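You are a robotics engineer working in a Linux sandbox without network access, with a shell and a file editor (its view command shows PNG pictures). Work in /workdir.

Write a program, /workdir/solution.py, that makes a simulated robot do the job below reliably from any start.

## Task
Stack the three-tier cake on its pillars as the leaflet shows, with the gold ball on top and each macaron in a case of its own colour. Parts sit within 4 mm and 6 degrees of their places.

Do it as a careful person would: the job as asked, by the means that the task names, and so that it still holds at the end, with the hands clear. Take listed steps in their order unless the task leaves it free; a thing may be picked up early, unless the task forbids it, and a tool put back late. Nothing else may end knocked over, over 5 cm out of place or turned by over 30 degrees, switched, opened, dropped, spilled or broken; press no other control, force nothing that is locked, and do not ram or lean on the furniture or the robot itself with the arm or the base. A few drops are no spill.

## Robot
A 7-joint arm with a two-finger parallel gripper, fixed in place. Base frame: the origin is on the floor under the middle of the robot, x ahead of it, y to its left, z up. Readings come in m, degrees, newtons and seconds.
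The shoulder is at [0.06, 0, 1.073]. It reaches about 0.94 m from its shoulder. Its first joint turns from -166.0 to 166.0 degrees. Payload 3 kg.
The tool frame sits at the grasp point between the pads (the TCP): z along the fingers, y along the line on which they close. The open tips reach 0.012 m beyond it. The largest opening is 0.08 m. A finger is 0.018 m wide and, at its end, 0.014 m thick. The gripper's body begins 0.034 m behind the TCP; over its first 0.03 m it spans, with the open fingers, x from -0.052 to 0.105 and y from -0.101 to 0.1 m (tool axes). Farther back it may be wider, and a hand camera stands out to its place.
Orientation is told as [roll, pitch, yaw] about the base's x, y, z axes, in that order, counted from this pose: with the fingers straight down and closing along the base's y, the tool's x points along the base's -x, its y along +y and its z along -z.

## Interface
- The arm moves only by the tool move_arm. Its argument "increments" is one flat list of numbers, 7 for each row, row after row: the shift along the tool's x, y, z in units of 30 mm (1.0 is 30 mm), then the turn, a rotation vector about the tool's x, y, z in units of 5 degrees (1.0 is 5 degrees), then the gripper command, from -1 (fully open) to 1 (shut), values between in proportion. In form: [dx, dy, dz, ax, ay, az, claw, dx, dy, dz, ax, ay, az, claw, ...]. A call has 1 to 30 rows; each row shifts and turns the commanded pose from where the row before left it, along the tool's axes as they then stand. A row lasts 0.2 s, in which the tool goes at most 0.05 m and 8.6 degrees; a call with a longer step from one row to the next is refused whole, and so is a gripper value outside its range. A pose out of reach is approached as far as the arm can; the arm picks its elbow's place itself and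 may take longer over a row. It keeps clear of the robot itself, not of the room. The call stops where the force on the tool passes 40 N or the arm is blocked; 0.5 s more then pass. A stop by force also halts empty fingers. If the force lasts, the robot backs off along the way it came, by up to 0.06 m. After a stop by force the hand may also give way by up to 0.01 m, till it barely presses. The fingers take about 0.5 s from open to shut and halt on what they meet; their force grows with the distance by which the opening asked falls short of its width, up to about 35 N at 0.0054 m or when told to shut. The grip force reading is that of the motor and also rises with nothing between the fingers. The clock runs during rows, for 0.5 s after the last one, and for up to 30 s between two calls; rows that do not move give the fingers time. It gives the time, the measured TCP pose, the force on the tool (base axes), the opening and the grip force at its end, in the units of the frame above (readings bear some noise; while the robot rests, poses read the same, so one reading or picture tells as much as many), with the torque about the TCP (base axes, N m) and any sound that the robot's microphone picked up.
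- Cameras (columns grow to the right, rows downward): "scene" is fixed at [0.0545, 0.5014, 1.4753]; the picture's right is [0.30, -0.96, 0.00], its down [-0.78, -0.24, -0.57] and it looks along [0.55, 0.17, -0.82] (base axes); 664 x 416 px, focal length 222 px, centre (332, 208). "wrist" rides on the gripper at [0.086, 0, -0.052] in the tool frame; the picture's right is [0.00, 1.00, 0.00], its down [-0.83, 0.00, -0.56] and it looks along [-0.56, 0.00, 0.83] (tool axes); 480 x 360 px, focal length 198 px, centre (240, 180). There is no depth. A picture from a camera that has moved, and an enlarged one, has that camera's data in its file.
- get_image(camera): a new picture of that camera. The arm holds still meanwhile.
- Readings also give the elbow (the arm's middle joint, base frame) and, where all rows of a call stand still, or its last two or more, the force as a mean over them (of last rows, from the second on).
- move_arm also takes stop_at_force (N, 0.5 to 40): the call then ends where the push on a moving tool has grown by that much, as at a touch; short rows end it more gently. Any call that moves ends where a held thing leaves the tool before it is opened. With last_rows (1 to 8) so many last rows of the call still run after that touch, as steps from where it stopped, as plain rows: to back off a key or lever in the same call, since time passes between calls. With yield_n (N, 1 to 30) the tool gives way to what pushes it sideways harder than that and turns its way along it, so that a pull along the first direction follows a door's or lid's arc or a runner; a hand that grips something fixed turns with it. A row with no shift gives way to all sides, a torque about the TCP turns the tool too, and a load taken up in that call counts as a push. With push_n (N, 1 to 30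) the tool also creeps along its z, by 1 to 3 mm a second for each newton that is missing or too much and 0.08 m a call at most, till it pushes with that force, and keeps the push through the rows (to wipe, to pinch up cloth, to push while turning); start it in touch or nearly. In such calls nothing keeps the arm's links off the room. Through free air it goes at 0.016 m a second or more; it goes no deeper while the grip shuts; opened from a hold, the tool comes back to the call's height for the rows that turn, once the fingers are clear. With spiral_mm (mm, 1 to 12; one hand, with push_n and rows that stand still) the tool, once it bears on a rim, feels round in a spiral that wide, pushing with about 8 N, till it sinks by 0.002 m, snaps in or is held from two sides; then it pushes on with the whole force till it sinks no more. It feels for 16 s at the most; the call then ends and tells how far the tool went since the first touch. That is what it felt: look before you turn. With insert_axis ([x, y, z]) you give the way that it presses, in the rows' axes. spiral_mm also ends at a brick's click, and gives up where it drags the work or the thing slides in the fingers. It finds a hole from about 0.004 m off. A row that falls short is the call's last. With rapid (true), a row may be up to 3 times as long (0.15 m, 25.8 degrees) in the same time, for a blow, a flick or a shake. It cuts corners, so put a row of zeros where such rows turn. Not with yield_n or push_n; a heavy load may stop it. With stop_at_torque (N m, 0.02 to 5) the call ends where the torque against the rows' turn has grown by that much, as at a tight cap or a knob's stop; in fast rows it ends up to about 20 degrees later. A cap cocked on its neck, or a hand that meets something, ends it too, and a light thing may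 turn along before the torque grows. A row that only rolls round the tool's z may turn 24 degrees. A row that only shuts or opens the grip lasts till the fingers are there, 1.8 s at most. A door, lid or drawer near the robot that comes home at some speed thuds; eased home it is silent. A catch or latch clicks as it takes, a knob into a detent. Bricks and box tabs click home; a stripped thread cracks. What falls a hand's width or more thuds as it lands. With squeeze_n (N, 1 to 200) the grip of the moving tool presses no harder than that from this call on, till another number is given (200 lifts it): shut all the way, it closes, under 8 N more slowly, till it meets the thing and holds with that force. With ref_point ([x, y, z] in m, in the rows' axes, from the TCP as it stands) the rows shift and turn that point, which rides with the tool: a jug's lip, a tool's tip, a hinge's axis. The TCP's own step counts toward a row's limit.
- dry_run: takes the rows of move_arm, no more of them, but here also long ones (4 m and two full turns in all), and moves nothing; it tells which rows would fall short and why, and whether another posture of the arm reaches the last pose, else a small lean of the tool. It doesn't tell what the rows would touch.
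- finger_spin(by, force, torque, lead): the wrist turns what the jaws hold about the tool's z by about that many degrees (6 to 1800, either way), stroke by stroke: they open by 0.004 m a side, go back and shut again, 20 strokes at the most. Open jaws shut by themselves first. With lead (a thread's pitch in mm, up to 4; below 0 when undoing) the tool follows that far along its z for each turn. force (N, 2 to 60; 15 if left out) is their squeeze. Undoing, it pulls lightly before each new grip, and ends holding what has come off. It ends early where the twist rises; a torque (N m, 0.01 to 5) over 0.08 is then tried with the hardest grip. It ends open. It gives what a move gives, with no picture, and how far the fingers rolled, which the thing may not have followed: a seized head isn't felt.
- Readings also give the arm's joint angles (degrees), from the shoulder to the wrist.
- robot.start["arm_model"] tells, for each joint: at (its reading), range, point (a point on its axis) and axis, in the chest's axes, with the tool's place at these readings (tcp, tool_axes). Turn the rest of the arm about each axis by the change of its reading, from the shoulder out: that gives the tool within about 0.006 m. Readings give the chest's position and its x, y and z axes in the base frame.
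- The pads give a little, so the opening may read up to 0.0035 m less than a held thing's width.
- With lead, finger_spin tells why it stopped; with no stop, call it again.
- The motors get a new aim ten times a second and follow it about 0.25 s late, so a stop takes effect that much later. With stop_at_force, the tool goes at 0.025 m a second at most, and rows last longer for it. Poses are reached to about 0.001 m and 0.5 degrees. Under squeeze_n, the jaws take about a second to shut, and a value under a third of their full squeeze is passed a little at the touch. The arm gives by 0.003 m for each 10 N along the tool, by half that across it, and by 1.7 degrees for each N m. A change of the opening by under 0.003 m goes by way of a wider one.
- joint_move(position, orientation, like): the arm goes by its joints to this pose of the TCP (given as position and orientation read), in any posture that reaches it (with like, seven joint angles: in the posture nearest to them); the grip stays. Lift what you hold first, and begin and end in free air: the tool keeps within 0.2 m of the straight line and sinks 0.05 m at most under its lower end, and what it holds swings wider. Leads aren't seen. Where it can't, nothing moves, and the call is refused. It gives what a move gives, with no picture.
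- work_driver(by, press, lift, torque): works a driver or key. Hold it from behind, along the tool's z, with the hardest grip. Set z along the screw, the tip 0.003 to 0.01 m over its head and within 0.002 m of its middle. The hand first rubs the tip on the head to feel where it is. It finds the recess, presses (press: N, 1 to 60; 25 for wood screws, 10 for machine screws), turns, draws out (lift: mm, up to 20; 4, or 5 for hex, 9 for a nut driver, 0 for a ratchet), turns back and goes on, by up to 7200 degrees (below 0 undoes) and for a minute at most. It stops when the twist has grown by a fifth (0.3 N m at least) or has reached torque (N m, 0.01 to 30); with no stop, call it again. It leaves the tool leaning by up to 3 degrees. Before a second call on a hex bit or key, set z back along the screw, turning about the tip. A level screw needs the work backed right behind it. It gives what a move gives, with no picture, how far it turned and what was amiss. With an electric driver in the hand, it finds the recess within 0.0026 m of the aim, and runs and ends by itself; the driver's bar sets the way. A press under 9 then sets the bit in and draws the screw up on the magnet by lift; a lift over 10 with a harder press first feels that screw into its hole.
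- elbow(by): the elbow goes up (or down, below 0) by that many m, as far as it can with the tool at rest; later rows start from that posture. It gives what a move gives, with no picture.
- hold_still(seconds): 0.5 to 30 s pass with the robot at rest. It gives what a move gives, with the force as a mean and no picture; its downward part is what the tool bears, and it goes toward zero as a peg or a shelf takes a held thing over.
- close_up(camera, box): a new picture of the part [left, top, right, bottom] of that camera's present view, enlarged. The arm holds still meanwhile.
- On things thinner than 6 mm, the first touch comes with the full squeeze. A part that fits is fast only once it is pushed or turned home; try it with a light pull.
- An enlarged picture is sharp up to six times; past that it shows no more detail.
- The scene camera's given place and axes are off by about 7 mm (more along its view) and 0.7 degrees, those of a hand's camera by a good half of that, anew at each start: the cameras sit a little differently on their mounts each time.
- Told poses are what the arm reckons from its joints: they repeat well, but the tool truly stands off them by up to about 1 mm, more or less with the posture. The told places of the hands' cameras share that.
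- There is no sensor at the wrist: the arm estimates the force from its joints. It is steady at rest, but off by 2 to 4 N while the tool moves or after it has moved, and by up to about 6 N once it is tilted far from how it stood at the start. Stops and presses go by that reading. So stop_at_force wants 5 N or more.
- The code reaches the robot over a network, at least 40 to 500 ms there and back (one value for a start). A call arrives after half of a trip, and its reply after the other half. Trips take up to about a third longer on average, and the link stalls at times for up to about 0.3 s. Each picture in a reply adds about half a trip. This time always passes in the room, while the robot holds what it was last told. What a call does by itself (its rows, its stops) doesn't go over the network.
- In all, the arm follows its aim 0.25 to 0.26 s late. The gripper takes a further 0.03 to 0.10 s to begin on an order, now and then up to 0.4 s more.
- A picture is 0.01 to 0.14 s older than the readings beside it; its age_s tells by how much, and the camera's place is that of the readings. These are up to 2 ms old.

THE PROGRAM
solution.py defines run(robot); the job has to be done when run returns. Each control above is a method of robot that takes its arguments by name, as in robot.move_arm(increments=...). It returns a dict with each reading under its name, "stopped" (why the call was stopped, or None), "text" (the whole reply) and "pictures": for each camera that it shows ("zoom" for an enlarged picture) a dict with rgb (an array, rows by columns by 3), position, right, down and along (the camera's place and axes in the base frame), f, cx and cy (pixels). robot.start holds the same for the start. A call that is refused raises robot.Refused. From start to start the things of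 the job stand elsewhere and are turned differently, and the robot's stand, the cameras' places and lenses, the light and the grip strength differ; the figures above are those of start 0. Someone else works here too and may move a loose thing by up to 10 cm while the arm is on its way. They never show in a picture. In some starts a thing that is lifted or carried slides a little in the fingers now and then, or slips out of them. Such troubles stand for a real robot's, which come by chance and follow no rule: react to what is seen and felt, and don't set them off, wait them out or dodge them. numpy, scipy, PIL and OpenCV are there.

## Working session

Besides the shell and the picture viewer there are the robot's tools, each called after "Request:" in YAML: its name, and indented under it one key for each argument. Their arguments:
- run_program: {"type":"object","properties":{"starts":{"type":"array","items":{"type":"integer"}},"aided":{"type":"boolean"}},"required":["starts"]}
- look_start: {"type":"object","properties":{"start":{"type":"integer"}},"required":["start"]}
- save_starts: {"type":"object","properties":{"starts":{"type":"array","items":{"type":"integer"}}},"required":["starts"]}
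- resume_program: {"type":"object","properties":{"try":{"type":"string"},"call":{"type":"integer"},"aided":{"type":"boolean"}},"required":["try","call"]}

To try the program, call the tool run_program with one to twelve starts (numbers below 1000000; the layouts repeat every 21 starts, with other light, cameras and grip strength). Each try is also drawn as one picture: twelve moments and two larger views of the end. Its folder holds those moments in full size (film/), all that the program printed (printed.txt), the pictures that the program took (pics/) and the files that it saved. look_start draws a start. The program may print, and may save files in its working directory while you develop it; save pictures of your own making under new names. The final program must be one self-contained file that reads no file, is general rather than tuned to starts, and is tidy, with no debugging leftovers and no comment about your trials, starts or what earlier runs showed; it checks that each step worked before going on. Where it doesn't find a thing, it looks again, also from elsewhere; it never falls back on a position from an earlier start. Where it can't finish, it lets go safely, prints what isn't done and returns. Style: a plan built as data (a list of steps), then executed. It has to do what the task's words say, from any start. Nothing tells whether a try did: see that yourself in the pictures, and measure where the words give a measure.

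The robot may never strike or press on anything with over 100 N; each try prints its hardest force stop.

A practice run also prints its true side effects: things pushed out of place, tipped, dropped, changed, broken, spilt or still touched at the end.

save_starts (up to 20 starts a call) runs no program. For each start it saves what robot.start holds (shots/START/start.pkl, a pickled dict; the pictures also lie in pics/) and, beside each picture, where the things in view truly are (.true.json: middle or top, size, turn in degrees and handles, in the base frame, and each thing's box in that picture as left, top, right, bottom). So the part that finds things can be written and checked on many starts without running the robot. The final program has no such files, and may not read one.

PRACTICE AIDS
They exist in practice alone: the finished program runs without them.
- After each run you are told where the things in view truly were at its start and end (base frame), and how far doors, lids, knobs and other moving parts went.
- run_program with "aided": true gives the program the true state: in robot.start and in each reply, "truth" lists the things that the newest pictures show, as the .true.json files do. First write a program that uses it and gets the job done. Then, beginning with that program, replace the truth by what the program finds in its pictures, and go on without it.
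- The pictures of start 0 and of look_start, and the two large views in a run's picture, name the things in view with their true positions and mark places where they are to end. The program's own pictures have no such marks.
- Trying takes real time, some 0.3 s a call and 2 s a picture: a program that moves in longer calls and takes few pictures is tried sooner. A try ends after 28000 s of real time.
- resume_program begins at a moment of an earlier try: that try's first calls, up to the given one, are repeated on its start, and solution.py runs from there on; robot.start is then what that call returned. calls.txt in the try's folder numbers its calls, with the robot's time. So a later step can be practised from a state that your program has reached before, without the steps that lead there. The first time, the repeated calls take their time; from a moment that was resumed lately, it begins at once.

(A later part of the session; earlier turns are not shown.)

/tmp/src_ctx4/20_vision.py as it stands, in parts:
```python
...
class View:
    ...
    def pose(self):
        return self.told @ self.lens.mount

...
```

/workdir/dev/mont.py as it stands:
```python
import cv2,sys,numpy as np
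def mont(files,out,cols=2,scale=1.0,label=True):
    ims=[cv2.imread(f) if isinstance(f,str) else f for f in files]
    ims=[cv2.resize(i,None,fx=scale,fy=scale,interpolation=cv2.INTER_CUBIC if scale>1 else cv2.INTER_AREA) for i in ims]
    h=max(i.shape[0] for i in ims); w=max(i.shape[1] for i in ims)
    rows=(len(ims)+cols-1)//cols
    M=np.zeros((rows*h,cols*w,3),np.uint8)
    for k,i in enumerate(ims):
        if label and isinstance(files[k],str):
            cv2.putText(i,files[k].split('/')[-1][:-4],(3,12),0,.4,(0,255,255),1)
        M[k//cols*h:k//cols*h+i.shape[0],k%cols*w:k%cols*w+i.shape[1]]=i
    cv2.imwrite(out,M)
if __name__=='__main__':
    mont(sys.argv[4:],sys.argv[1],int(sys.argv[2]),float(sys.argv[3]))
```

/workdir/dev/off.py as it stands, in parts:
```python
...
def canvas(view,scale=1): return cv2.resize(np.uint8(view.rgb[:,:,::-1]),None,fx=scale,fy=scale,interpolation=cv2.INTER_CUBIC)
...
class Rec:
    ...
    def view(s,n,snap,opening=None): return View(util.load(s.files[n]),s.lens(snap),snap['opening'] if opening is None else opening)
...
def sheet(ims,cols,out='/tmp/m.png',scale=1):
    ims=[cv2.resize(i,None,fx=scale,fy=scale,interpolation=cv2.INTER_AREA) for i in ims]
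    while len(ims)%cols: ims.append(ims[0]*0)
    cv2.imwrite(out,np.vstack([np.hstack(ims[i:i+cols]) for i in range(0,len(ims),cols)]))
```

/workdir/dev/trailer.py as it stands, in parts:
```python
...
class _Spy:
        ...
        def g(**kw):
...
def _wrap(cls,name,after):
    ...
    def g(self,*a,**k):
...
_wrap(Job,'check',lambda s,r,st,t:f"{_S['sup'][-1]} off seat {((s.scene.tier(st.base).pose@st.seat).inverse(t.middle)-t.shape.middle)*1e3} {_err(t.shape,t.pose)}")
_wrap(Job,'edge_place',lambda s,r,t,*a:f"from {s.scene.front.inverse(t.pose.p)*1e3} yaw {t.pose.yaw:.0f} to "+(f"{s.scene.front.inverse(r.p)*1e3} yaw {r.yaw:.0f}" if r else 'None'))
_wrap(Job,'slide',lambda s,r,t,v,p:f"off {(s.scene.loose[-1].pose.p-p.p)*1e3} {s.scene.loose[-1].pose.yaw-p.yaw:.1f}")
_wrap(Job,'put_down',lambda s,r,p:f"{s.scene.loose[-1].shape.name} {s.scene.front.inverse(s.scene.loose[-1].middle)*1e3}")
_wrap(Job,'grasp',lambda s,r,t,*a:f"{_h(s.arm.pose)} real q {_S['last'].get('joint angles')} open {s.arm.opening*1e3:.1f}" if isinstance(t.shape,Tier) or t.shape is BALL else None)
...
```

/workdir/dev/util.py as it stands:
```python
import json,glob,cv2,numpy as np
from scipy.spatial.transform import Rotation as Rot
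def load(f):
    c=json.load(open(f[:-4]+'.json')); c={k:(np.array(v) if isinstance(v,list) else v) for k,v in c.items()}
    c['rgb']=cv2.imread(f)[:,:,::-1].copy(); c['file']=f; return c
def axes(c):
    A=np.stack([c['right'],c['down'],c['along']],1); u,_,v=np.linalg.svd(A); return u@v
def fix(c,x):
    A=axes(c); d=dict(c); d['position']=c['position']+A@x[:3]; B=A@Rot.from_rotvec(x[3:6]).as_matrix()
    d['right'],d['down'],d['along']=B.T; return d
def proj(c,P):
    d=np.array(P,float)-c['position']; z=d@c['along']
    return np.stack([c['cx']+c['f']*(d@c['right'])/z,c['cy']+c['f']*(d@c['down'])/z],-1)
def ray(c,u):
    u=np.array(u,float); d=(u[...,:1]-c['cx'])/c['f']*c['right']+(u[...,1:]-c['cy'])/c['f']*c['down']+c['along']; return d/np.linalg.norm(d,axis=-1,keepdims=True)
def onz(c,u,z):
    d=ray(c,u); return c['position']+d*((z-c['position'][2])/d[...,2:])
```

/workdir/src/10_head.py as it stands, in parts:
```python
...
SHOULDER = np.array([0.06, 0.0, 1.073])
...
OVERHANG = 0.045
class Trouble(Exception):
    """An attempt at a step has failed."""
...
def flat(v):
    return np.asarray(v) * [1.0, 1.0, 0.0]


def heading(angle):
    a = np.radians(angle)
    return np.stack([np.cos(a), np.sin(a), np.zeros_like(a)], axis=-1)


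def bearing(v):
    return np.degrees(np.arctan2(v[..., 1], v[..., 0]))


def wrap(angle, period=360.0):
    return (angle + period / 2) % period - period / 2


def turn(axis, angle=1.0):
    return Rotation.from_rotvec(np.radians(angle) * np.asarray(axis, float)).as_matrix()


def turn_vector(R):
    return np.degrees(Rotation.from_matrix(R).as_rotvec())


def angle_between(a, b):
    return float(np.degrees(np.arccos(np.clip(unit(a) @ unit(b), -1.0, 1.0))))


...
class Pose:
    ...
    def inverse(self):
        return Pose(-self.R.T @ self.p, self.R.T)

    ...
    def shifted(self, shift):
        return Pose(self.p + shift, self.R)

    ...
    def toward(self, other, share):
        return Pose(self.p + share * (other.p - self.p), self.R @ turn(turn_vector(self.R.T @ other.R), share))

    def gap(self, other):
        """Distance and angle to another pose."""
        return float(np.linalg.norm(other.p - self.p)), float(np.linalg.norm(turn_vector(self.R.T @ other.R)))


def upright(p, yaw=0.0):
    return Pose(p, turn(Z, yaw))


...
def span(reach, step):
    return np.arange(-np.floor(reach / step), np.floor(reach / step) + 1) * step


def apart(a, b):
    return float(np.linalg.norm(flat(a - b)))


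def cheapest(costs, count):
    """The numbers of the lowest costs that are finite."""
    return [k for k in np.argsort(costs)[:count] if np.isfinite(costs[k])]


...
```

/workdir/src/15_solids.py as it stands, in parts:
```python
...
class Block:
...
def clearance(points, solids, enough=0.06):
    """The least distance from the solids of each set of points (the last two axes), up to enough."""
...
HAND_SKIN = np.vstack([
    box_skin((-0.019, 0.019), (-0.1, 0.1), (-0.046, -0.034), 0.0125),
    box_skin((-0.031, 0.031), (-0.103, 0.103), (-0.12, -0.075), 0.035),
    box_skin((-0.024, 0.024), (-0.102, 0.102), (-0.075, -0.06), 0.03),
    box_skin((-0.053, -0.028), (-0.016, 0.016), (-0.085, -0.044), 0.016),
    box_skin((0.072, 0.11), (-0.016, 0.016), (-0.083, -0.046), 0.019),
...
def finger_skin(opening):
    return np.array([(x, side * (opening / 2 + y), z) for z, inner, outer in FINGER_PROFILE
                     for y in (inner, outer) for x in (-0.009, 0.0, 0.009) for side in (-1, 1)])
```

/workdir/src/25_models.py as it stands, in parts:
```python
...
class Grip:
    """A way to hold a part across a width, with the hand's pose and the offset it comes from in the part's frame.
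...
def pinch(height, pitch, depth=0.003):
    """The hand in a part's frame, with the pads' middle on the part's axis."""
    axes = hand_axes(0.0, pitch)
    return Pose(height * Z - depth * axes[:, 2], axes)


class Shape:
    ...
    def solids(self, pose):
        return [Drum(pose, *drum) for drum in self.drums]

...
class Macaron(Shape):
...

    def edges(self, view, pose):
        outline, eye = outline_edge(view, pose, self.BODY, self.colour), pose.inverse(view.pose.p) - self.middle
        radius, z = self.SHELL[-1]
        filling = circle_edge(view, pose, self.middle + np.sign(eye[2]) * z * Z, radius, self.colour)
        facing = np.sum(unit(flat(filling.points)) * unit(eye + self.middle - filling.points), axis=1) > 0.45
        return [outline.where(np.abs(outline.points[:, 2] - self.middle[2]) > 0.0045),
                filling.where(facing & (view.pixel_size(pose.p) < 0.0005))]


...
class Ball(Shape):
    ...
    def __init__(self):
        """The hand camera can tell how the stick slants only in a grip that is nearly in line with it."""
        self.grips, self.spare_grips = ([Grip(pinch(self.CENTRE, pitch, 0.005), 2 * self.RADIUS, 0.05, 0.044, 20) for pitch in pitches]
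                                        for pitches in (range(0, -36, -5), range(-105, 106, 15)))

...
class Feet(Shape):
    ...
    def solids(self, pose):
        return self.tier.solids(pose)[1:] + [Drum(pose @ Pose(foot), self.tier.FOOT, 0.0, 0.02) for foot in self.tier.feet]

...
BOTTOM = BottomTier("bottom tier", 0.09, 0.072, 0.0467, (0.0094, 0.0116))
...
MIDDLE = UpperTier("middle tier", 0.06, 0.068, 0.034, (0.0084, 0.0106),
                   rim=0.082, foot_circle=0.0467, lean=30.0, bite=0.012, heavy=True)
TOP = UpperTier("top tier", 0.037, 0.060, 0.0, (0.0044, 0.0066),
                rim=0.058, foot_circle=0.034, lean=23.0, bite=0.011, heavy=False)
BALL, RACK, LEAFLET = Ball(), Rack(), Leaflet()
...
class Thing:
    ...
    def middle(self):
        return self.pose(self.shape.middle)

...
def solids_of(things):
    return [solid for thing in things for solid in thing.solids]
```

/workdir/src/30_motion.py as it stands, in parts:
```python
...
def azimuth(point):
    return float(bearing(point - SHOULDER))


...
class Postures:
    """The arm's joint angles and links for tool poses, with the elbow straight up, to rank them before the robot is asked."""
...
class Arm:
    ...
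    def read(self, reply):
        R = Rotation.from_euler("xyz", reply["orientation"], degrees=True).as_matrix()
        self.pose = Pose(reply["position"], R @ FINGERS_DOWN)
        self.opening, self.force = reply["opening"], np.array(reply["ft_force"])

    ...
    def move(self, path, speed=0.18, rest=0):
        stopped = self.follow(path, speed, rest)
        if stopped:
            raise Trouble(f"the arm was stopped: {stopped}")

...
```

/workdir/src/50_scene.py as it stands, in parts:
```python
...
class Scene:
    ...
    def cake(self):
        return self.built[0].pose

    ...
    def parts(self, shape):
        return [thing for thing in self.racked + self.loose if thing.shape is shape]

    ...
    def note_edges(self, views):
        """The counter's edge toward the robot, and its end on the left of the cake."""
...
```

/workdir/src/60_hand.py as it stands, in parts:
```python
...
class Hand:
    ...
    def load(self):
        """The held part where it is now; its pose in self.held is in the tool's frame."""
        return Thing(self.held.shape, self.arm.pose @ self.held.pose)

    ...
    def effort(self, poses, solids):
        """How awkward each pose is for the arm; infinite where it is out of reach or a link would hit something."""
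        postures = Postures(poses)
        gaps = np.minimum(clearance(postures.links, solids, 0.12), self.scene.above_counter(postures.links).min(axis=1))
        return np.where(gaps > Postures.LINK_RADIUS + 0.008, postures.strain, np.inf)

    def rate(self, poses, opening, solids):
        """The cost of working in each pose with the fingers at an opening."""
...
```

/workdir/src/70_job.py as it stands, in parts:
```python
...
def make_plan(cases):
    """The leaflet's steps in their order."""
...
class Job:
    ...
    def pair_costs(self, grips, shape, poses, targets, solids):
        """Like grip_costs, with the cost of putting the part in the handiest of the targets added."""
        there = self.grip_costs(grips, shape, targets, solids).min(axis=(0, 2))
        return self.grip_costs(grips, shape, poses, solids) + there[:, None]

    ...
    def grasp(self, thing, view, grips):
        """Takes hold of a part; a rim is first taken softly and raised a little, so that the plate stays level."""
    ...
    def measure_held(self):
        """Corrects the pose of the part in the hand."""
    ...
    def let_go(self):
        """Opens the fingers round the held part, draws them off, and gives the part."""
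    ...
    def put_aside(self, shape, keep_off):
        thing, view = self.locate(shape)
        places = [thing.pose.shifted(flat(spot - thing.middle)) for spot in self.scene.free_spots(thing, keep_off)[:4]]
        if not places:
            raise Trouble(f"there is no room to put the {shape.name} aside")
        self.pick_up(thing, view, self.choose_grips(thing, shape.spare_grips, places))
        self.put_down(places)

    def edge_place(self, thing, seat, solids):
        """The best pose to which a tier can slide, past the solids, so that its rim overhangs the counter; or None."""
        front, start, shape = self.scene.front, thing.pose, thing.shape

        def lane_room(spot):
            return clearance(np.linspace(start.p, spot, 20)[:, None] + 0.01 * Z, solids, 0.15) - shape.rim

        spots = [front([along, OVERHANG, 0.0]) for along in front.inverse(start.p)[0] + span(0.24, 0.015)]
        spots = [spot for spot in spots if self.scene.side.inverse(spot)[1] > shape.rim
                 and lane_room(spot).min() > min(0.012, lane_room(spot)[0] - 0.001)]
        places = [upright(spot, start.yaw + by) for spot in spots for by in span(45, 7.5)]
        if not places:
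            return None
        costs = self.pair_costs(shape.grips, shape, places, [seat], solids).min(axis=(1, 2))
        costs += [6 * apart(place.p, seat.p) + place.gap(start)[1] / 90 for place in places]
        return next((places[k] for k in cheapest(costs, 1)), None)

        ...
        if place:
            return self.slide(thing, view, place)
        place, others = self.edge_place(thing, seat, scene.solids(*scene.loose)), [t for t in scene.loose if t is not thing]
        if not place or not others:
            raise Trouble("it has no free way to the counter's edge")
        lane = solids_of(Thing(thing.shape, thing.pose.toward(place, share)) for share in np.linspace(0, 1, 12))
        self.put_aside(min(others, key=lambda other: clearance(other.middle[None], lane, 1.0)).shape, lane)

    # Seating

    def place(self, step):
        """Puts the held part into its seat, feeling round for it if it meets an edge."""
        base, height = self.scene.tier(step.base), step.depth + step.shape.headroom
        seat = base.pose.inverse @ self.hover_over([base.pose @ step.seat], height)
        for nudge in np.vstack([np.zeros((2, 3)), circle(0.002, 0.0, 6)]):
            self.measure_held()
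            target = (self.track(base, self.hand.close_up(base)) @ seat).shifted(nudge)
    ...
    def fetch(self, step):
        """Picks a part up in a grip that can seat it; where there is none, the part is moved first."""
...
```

```bash
cd /workdir && python3 - <<'E'
p='/workdir/src/25_models.py'; s=open(p).read()
a=s.index('        self.grips, self.spare_grips = ([Grip'); b=s.index('    def edges',a)
s=s[:a]+'''        in_line = [pinch(self.CENTRE, pitch, 0.005) for pitch in range(0, -36, -5)]
        from_above = [self.resting.inverse @ upright(np.zeros(3), side + yaw) @ pinch(self.RADIUS, pitch, 0.005)
                      for side in (0, 180) for yaw in span(45, 22.5) for pitch in span(36, 12)]
        self.grips, self.spare_grips = ([Grip(pose, 2 * self.RADIUS, 0.043, 0.041, 20) for pose in poses]
                                        for poses in (in_line, from_above))

'''+s[b:]
s=s.replace("lean=30.0, bite=0.012, heavy=True","lean=20.0, bite=0.0095, heavy=True")
open(p,'w').write(s)
p='/workdir/src/70_job.py'; s=open(p).read()
a=s.index('    def edge_place'); b=s.index('    # Seating')
s=s[:a]+'''    def plan_slide(self, thing, seat, solids):
        """A pose in which a tier overhangs the counter, and a rim grip that draws it there past the solids; or None."""
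        front, start, shape = self.scene.front, thing.pose, thing.shape

        def lane_is_free(spot):
            room = clearance(np.linspace(start.p, spot, 20)[:, None] + 0.01 * Z, solids, 0.15) - shape.rim
            return room.min() > min(0.012, room[0] - 0.001) and self.scene.side.inverse(spot)[1] > shape.rim

        spots = [front([along, OVERHANG, 0.0]) for along in front.inverse(start.p)[0] + span(0.24, 0.015)]
        places = [upright(spot, start.yaw + by) for spot in spots if lane_is_free(spot) for by in span(75, 7.5)]
        if not places:
            return None
        costs = self.pair_costs(shape.grips, shape, places, [seat], solids).min(axis=(1, 2))
        costs += [6 * apart(place.p, seat.p) + place.gap(start)[1] / 90 for place in places]
        grips, plans, totals = [grip.turned(yaw) for grip in shape.spare_grips for yaw in shape.turns], [], []
        for k in cheapest(costs, 24):
            stages = [start.toward(places[k], share) for share in np.linspace(0, 1, 7)]
            way = places[k].p - start.p - 0.03 * front.R[:, 1]
            for grip in grips:
                askew = max(angle_between(flat(stage.R @ grip.pose.p), way) for stage in stages[::6])
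                if askew < 60:
                    plans.append((places[k], grip))
                    totals.append(costs[k] + np.square(askew / 40)
                                  + self.hand.rate([stage @ grip.pose for stage in stages], grip.opening, solids).max())
        return next((plans[k] for k in cheapest(totals, 1)), None)

    def slide(self, thing, view, place, grip):
        """Draws a tier over the counter by its rim."""
        self.grasp(thing, view, [grip])
        for stage in (thing.pose.toward(place, 0.7), place):
            hand = (stage @ self.hand.held.pose.inverse).p
            turned = turn(Z, stage.yaw - self.hand.load.pose.yaw) @ self.arm.aim.R
            self.arm.move([Pose([*hand[:2], self.arm.aim.p[2]], turned)], 0.05, rest=2)
            self.measure_held()
        self.arm.move([self.arm.aim.shifted(-0.002 * Z)], 0.02)
        self.scene.loose.append(self.let_go())

    def bring_to_edge(self, thing, view, seat):
        """Slides a heavy tier to the counter's edge, where a finger gets under it, or first clears its way there."""
        scene = self.scene
        plan = self.plan_slide(thing, seat, scene.solids(thing))
        if plan:
            return self.slide(thing, view, *plan)
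        plan, others = self.plan_slide(thing, seat, scene.solids(*scene.loose)), [t for t in scene.loose if t is not thing]
        if not plan or not others:
            raise Trouble("it has no free way to the counter's edge")
        stages = [thing.pose.toward(plan[0], share) for share in np.linspace(0, 1, 12)]
        lane = solids_of(Thing(thing.shape, stage) for stage in stages)
        lane += [Block(stage @ plan[1].pose, (-0.025, -0.1, -0.08), (0.025, 0.1, 0.0)) for stage in stages]
        self.put_aside(min(others, key=lambda other: clearance(other.middle[None], lane, 1.0)).shape, lane)

'''+s[b:]
open(p,'w').write(s)
p='/workdir/dev/trailer.py'; s=open(p).read()
a=s.index("_wrap(Job,'edge_place'"); b=s.index("_wrap(Job,'put_down'")
s=s[:a]+"""_wrap(Job,'plan_slide',lambda s,r,t,*a:f"from {s.scene.front.inverse(t.pose.p)*1e3} yaw {t.pose.yaw:.0f} to "+(f"{s.scene.front.inverse(r[0].p)*1e3} yaw {r[0].yaw:.0f} grip {bearing(t.pose.R@r[1].pose.p)+45:.0f}" if r else 'None'))
_wrap(Job,'slide',lambda s,r,t,v,p,g:f"off {(s.scene.loose[-1].pose.p-p.p)*1e3} {s.scene.loose[-1].pose.yaw-p.yaw:.1f}")
"""+s[b:]
open(p,'w').write(s)
E
cat > dev/t_plan.py <<'E'
exec(open('/workdir/dev/off.py').read())
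np.set_printoptions(precision=0,suppress=True)
class RB:
    def __init__(s,st): s.start=st
for s in range(10):
    R=Rec(f'runs/012_start{s}'); it=[i for i in R.items if i['name']=='survey'][0]; sn=it['after']; sc=R.scene(sn); cake=sc.cake
    V=[R.view(n,sn) for n in range(sn['pic']-4,sn['pic']+1)]
    sc.note_edges(V)
    job=Job(RB(pickle.load(open(f'shots/{s}/start.pkl','rb')))); job.scene=job.hand.scene=sc
    plan=make_plan([('pink',BOTTOM.CASE_CIRCLE*heading(15+60.*k)+.012*Z) for k in range(6)])
    sc.loose=[t for t in sc.loose if not isinstance(t.shape,Macaron)]
    sc.built+=[Thing(p.shape,cake@p.seat) for p in plan[:10]]
    seat=cake@plan[10].seat; mid=sc.parts(MIDDLE)[0]; top=sc.parts(TOP)[0]
    C=upright(cake.p,-45).inverse
    t=time.time(); out=[f'{s} mid {C(mid.pose.p)[:2]*1e3} top {C(top.pose.p)[:2]*1e3}']
    job.locate=lambda sh:(sc.parts(sh)[0],None)
    def pk(th,v,g): out.append(f'grips {len(g)}'); job.th=th
    def pd(pl): job.th.pose=pl[0]; out.append(f'{job.th.shape.name[:4]}->{C(job.th.middle)[:2]*1e3}')
    def sl(th,v,pl,g):
        out.append(f'drag {bearing(C.R@th.pose.R@g.pose.p):.0f} to {C(pl.p)[:2]*1e3} turn {wrap(pl.yaw-th.pose.yaw):.0f} q {Postures([pl@g.pose]).angles[0][3:6]}'); th.pose=pl
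    job.pick_up=pk; job.put_down=pd; job.slide=sl
    try: job.fetch(plan[10])
    except Trouble as e: out.append(str(e))
    print(*out,round(time.time()-t))
    ball=sc.parts(BALL)
    if ball:
        t=time.time(); sc.racked=sc.racked[:1]
        sc.loose=ball; b=ball[0]; m=Thing(MIDDLE,seat); tp=Thing(TOP,seat@plan[15].seat); sc.built+=[m,tp]
        out=[f'   ball {C(b.middle)[:2]*1e3}']
        try: job.fetch(plan[16])
        except Trouble as e: out.append(str(e))
        print(*out,round(time.time()-t))
E
python3 dev/t_plan.py | cut -c1-250
```

```text
0 mid [-350.   69.] top [-297. -124.] grips 6 top ->[-198.  113.] drag -93 to [-290. -154.] turn -8 q [133. -60.  22.] grips 4 3
   ball [396. -14.] grips 6 gold->[509. -85.] grips 3 1
1 mid [-263.   79.] top [-378.  -88.] grips 6 top ->[-424. -127.] drag -99 to [-264. -153.] turn 8 q [132. -79.  16.] grips 2 3
   ball [ 458. -101.] grips 6 gold->[453. -99.] grips 3 1
2 mid [-284.   54.] top [-254. -131.] grips 6 top ->[-389. -134.] drag -82 to [-223. -154.] turn -15 q [129. -56.  23.] grips 4 2
   ball [218.  35.] grips 6 gold->[544. -49.] grips 3 1
3 mid [-272.   58.] top [-298. -128.] grips 6 top ->[ 283. -127.] drag -137 to [-347. -154.] turn 15 q [140. -63.  23.] grips 2 3
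   ball [168. 230.] grips 1 gold->[ 283. -113.] grips 3 1
4 mid [-334.   80.] top [-365. -103.] grips 6 top ->[-184.  127.] drag -102 to [-305. -153.] turn 8 q [137. -95.  14.] grips 2 2
   ball [312. -44.] grips 3 0
5 mid [-331.   64.] top [-331. -122.] grips 6 top ->[247. -49.] drag -115 to [-271. -154.] turn 22 q [136. -76.  18.] grips 2 2
   ball [349.  19.] grips 6 gold->[488. -92.] grips 3 1
6 mid [-259.   69.] top [-355. -106.] grips 6 top ->[-431.   35.] drag -121 to [-319. -153.] turn 8 q [135. -58.  23.] grips 2 2
   ball [326. 233.] grips 1 gold->[ 354. -113.] grips 3 1
7 mid [-308.   85.] top [-286. -101.] grips 6 top ->[304. -92.] drag -120 to [-263. -154.] turn 8 q [141. -73.  20.] grips 2 3
   ball [259. 290.] grips 0 gold->[ 354. -113.] grips 3 1
8 mid [-342.   79.] top [-295.  -95.] grips 6 top ->[-184.  127.] drag -102 to [-237. -154.] turn 8 q [140. -84.  17.] grips 2 3
   ball [323. 247.] grips 6 gold->[474. -78.] grips 3 1
9 mid [-298.   80.] top [-250. -135.] grips 6 top ->[269. -85.] drag -98 to [-283. -155.] turn 0 q [124. -52.  23.] grips 2 2
   ball [378.  22.] grips 6 gold->[396. -71.] grips 3 1
```

```bash
cd /workdir && cat > /tmp/a.py <<'E'
exec(open('/workdir/dev/off.py').read())
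np.set_printoptions(precision=0,suppress=True)
class RB:
    def __init__(s,st): s.start=st
ims=[]
for s in (3,6,7):
    R=Rec(f'runs/012_start{s}'); it=[i for i in R.items if i['name']=='survey'][0]; sn=it['after']; sc=R.scene(sn); cake=sc.cake
    V=[R.view(n,sn) for n in range(sn['pic']-4,sn['pic']+1)]
    sc.note_edges(V)
    job=Job(RB(pickle.load(open(f'shots/{s}/start.pkl','rb')))); job.scene=job.hand.scene=sc
    b=sc.parts(BALL)[0]; sc.racked=sc.racked[:1]; sc.loose=[b]
    print(s,apart(b.middle,SHOULDER),bearing(-b.pose.axis)-azimuth(b.middle),b.middle*1e3,b.pose.lean,turn_vector(b.pose.R.T@(turn(Z,bearing(b.pose.axis))@BALL.resting.R)))
    for yaw in (-90,-60,-45,-30,0,30,45,60,90):
        P=[Pose(b.middle)@upright(np.zeros(3),azimuth(b.middle)+yaw)@pinch(0,p,.005) for p in (0,12,24,36,44)]
        print('   ',yaw,Postures(P).angles[:,3],job.hand.effort(P,sc.solids(b)),job.hand.room(P,HAND_SKIN,sc.solids(b))*1e3,job.hand.room(P,finger_skin(.043),sc.solids(b))*1e3)
    ims.append(canvas(V[2]))
sheet(ims,3)
E
python3 /tmp/a.py | cut -c1-250
```

```text
3 0.8160747610456695 87.1160330129749 [784. 376. 754.] 76.00564538214536 [-0. -0. -1.]
    -90 [31. 31. 31. 31. 31.] [inf inf inf inf inf] [ 2. 15. 32. 23. 13.] [7. 6. 4. 3. 3.]
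    -60 [31. 31. 31. 31. 31.] [inf inf inf inf inf] [18. 18. 12.  6.  6.] [7. 6. 4. 3. 3.]
    -45 [31. 31. 31. 31. 31.] [inf inf inf inf inf] [ 8. 23. 23. 22. 13.] [7. 6. 4. 3. 3.]
    -30 [31. 31. 31. 31. 31.] [inf inf inf inf inf] [-1.  5. 15. 21. 13.] [7. 6. 4. 3. 3.]
    0 [31. 31. 31. 31. 31.] [inf inf inf inf inf] [-5. -5. -4. -4. -4.] [7. 6. 4. 3. 3.]
    30 [31. 31. 31. 31. 31.] [inf inf inf inf inf] [ 36.  27.   8. -22. -45.] [7. 6. 4. 3. 3.]
    45 [31. 31. 31. 31. 31.] [inf inf inf inf inf] [ 34.  38.  15. -11. -32.] [7. 6. 4. 3. 3.]
    60 [31. 31. 31. 31. 31.] [inf inf inf inf inf] [ 34.  31.  16. -12. -22.] [7. 6. 4. 3. 3.]
    90 [31. 31. 31. 31. 31.] [inf inf inf inf inf] [ 42.  31.   4. -22. -37.] [7. 6. 4. 3. 3.]
6 0.8380860930181185 -114.86805992690083 [827. 337. 754.] 74.42372215131162 [ 0.  2. -0.]
    -90 [31. 31. 31. 31. 31.] [inf inf inf inf inf] [22. 18. 11.  4. -2.] [7. 6. 4. 3. 3.]
    -60 [31. 31. 31. 31. 31.] [inf inf inf inf inf] [22. 19. 13.  8.  8.] [7. 6. 4. 3. 3.]
    -45 [31. 31. 31. 31. 31.] [inf inf inf inf inf] [22. 25. 24. 23. 13.] [7. 6. 4. 3. 3.]
    -30 [31. 31. 31. 31. 31.] [inf inf inf inf inf] [25. 30. 34. 23. 13.] [7. 6. 4. 3. 3.]
    0 [31. 31. 31. 31. 31.] [inf inf inf inf inf] [34. 49. 38. 23. 13.] [7. 6. 4. 3. 3.]
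    30 [31. 31. 31. 31. 31.] [inf inf inf inf inf] [34. 49. 38. 23. 13.] [7. 6. 4. 3. 3.]
    45 [31. 31. 31. 31. 31.] [inf inf inf inf inf] [34. 49. 38. 23. 13.] [7. 6. 4. 3. 3.]
    60 [31. 31. 31. 31. 31.] [inf inf inf inf inf] [34. 41. 38. 23. 13.] [7. 6. 4. 3. 3.]
    90 [31. 31. 31. 31. 31.] [inf inf inf inf inf] [22. 25. 24. 23. 13.] [7. 6. 4. 3. 3.]
7 0.8695534998588296 87.5148367016722 [819. 424. 756.] 75.46002146511206 [ 0.  1. -0.]
    -90 [31. 31. 31. 31. 31.] [inf inf inf inf inf] [23. 34. 29. 23. 13.] [8. 6. 5. 4. 3.]
    -60 [31. 31. 31. 31. 31.] [inf inf inf inf inf] [21. 34. 38. 23. 13.] [8. 6. 5. 4. 3.]
    -45 [31. 31. 31. 31. 31.] [inf inf inf inf inf] [26. 39. 38. 23. 13.] [8. 6. 5. 4. 3.]
    -30 [31. 31. 31. 31. 31.] [inf inf inf inf inf] [34. 49. 38. 23. 13.] [8. 6. 5. 4. 3.]
    0 [31. 31. 31. 31. 31.] [inf inf inf inf inf] [25. 31. 37. 23. 13.] [8. 6. 5. 4. 3.]
    30 [31. 31. 31. 31. 31.] [inf inf inf inf inf] [25. 20. 15. 11.  9.] [8. 6. 5. 4. 3.]
    45 [31. 31. 31. 31. 31.] [inf inf inf inf inf] [ 26.  10.  -5. -16. -22.] [8. 6. 5. 4. 3.]
    60 [31. 31. 31. 31. 31.] [inf inf inf inf inf] [ 44.  21.  -4. -27. -43.] [8. 6. 5. 4. 3.]
    90 [31. 31. 31. 31. 31.] [inf inf inf inf inf] [ 39.  43.  27.   2. -12.] [8. 6. 5. 4. 3.]
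```

```bash
cd /workdir && ls && wc -l src/*.py && cat src/10_head.py src/15_solids.py
```

```text
__pycache__
dev
pics
runs
shots
solution.py
src
start0
  151 src/10_head.py
   73 src/15_solids.py
  317 src/20_vision.py
  277 src/25_models.py
  146 src/30_motion.py
  191 src/40_find.py
  105 src/50_scene.py
  113 src/60_hand.py
  421 src/70_job.py
 1794 total
"""Stacks the three-tier cake in the leaflet's order.

The hand camera is calibrated on the bottom tier's sockets, every part is measured just before it is
gripped and again in the hand, and every placing is felt home and then checked in a picture.
Lengths are in metres, angles in degrees, and a part's origin is the middle of its underside.
"""
import itertools
from dataclasses import dataclass, replace

import cv2
import numpy as np
from scipy.ndimage import gaussian_filter1d
from scipy.optimize import least_squares
from scipy.spatial.transform import Rotation

X, Y, Z = np.eye(3)

USUAL_COUNTER_HEIGHT = 0.74
SHOULDER = np.array([0.06, 0.0, 1.073])
FINGER_TIP, FULL_OPENING, CEILING = 0.012, 0.08, 1.13
OVERHANG = 0.045


class Trouble(Exception):
    """An attempt at a step has failed."""


class NoWay(Trouble):
    """The arm can't get to a pose."""


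class Slipped(Trouble):
    """The held part has left the fingers."""


# ---------------------------------------------------------------------------------------- geometry

def unit(v):
    return v / np.maximum(np.linalg.norm(v, axis=-1, keepdims=True), 1e-12)


def flat(v):
    return np.asarray(v) * [1.0, 1.0, 0.0]


def heading(angle):
    a = np.radians(angle)
    return np.stack([np.cos(a), np.sin(a), np.zeros_like(a)], axis=-1)


def bearing(v):
    return np.degrees(np.arctan2(v[..., 1], v[..., 0]))


def wrap(angle, period=360.0):
    return (angle + period / 2) % period - period / 2


def turn(axis, angle=1.0):
    return Rotation.from_rotvec(np.radians(angle) * np.asarray(axis, float)).as_matrix()


def turn_vector(R):
    return np.degrees(Rotation.from_matrix(R).as_rotvec())


def angle_between(a, b):
    return float(np.degrees(np.arccos(np.clip(unit(a) @ unit(b), -1.0, 1.0))))


def swing(a, b):
    """The smallest rotation that takes direction a to direction b."""
    return turn(unit(np.cross(a, b)), angle_between(a, b))


FINGERS_DOWN = np.diag([-1.0, 1.0, -1.0])


def hand_axes(yaw, pitch=0.0):
    """Fingers down and turned by yaw; a positive pitch raises the camera's side."""
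    return turn(Z, yaw) @ FINGERS_DOWN @ turn(Y, pitch)


class Pose:
    def __init__(self, p=(0.0, 0.0, 0.0), R=np.eye(3)):
        self.p, self.R = np.array(p, float), np.array(R, float)

    def __matmul__(self, other):
        return Pose(self.p + self.R @ other.p, self.R @ other.R)

    def __call__(self, points):
        return np.asarray(points) @ self.R.T + self.p

    @property
    def inverse(self):
        return Pose(-self.R.T @ self.p, self.R.T)

    @property
    def axis(self):
        return self.R[:, 2]

    @property
    def yaw(self):
        return float(bearing(swing(self.axis, Z) @ self.R[:, 0]))

    @property
    def lean(self):
        return angle_between(self.axis, Z)

    def shifted(self, shift):
        return Pose(self.p + shift, self.R)

    def turned(self, R, pivot):
        return Pose(pivot + R @ (self.p - pivot), R @ self.R)

    def toward(self, other, share):
        return Pose(self.p + share * (other.p - self.p), self.R @ turn(turn_vector(self.R.T @ other.R), share))

    def gap(self, other):
        """Distance and angle to another pose."""
        return float(np.linalg.norm(other.p - self.p)), float(np.linalg.norm(turn_vector(self.R.T @ other.R)))


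def upright(p, yaw=0.0):
    return Pose(p, turn(Z, yaw))


def circle(radius, z=0.0, count=48):
    return radius * heading(np.arange(count) * 360.0 / count) + z * Z


def span(reach, step):
    return np.arange(-np.floor(reach / step), np.floor(reach / step) + 1) * step


def apart(a, b):
    return float(np.linalg.norm(flat(a - b)))


def cheapest(costs, count):
    """The numbers of the lowest costs that are finite."""
    return [k for k in np.argsort(costs)[:count] if np.isfinite(costs[k])]


CAMERA = Pose([0.086, 0.0, -0.052], np.array([[0, 1, 0], [-0.8274, 0, -0.5616], [-0.5616, 0, 0.8274]]).T)


def camera_at(position, axes):
    """The tool pose that puts the hand camera at a position."""
    return Pose(position - axes @ CAMERA.p, axes)


# ------------------------------------------------------------------------------------------ solids

def signed_distance(beyond):
    return np.sqrt(np.square(np.maximum(beyond, 0)).sum(axis=0)) + np.minimum(np.max(beyond, axis=0), 0)


class Drum:
    """A cylinder round a pose's upright, with rounded edges."""

    def __init__(self, pose, radius, bottom, top, rounding=0.0):
        self.centre, self.axis, self.rounding = pose((bottom + top) / 2 * Z), pose.axis, rounding
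        self.radius, self.half = radius - rounding, (top - bottom) / 2 - rounding
        self.size = np.hypot(radius, (top - bottom) / 2)

    def distance(self, points):
        d = points - self.centre
        along = d @ self.axis
        out = np.sqrt(np.maximum(np.einsum("...k,...k", d, d) - along ** 2, 0))
        return signed_distance(np.array([out - self.radius, np.abs(along) - self.half])) - self.rounding


class Block:
    def __init__(self, pose, low, high):
        self.centre, self.axes = pose(np.add(low, high) / 2), pose.R
        self.half = np.subtract(high, low) / 2
        self.size = np.linalg.norm(self.half)

    def distance(self, points):
        return signed_distance(np.moveaxis(np.abs((points - self.centre) @ self.axes) - self.half, -1, 0))


def clearance(points, solids, enough=0.06):
    """The least distance from the solids of each set of points (the last two axes), up to enough."""
    sets = points.reshape(-1, *points.shape[-2:])
    least = np.full(len(sets), enough)
    low, high = sets.min(axis=1), sets.max(axis=1)
    for solid in solids:
        near = np.linalg.norm(solid.centre - np.clip(solid.centre, low, high), axis=1) < solid.size + enough
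        if near.any():
            least[near] = np.minimum(least[near], solid.distance(sets[near]).min(axis=1))
    return least.reshape(points.shape[:-2])


def hidden(points, eye, solids, margin=-0.0007):
    """Whether the line of sight to each point comes nearer than the margin to a solid."""
    shares = np.linspace(0.0, 0.95, 40) ** 1.6
    return clearance(points[:, None] + shares[:, None] * (eye - points)[:, None], solids, 0.01) < margin


def box_skin(xs, ys, zs, spacing):
    axes = [np.linspace(lo, hi, max(2, int(np.ceil((hi - lo) / spacing)) + 1)) for lo, hi in (xs, ys, zs)]
    grid = np.array(list(itertools.product(*axes)))
    return grid[((grid == grid.min(axis=0)) | (grid == grid.max(axis=0))).any(axis=1)]


HAND_SKIN = np.vstack([
    box_skin((-0.019, 0.019), (-0.1, 0.1), (-0.046, -0.034), 0.0125),
    box_skin((-0.031, 0.031), (-0.103, 0.103), (-0.12, -0.075), 0.035),
    box_skin((-0.024, 0.024), (-0.102, 0.102), (-0.075, -0.06), 0.03),
    box_skin((-0.053, -0.028), (-0.016, 0.016), (-0.085, -0.044), 0.016),
    box_skin((0.072, 0.11), (-0.016, 0.016), (-0.083, -0.046), 0.019),
    box_skin((0.03, 0.072), (-0.006, 0.006), (-0.095, -0.07), 0.02),
    box_skin((-0.045, 0.045), (-0.1, 0.1), (-0.17, -0.12), 0.05),
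])
FINGER_PROFILE = [(0.012, 0.0, 0.014), (0.003, 0.0, 0.014), (-0.006, 0.0, 0.014),
                  (-0.015, 0.011, 0.021), (-0.024, 0.01, 0.026), (-0.034, 0.01, 0.026)]


def finger_skin(opening):
    return np.array([(x, side * (opening / 2 + y), z) for z, inner, outer in FINGER_PROFILE
                     for y in (inner, outer) for x in (-0.009, 0.0, 0.009) for side in (-1, 1)])
```

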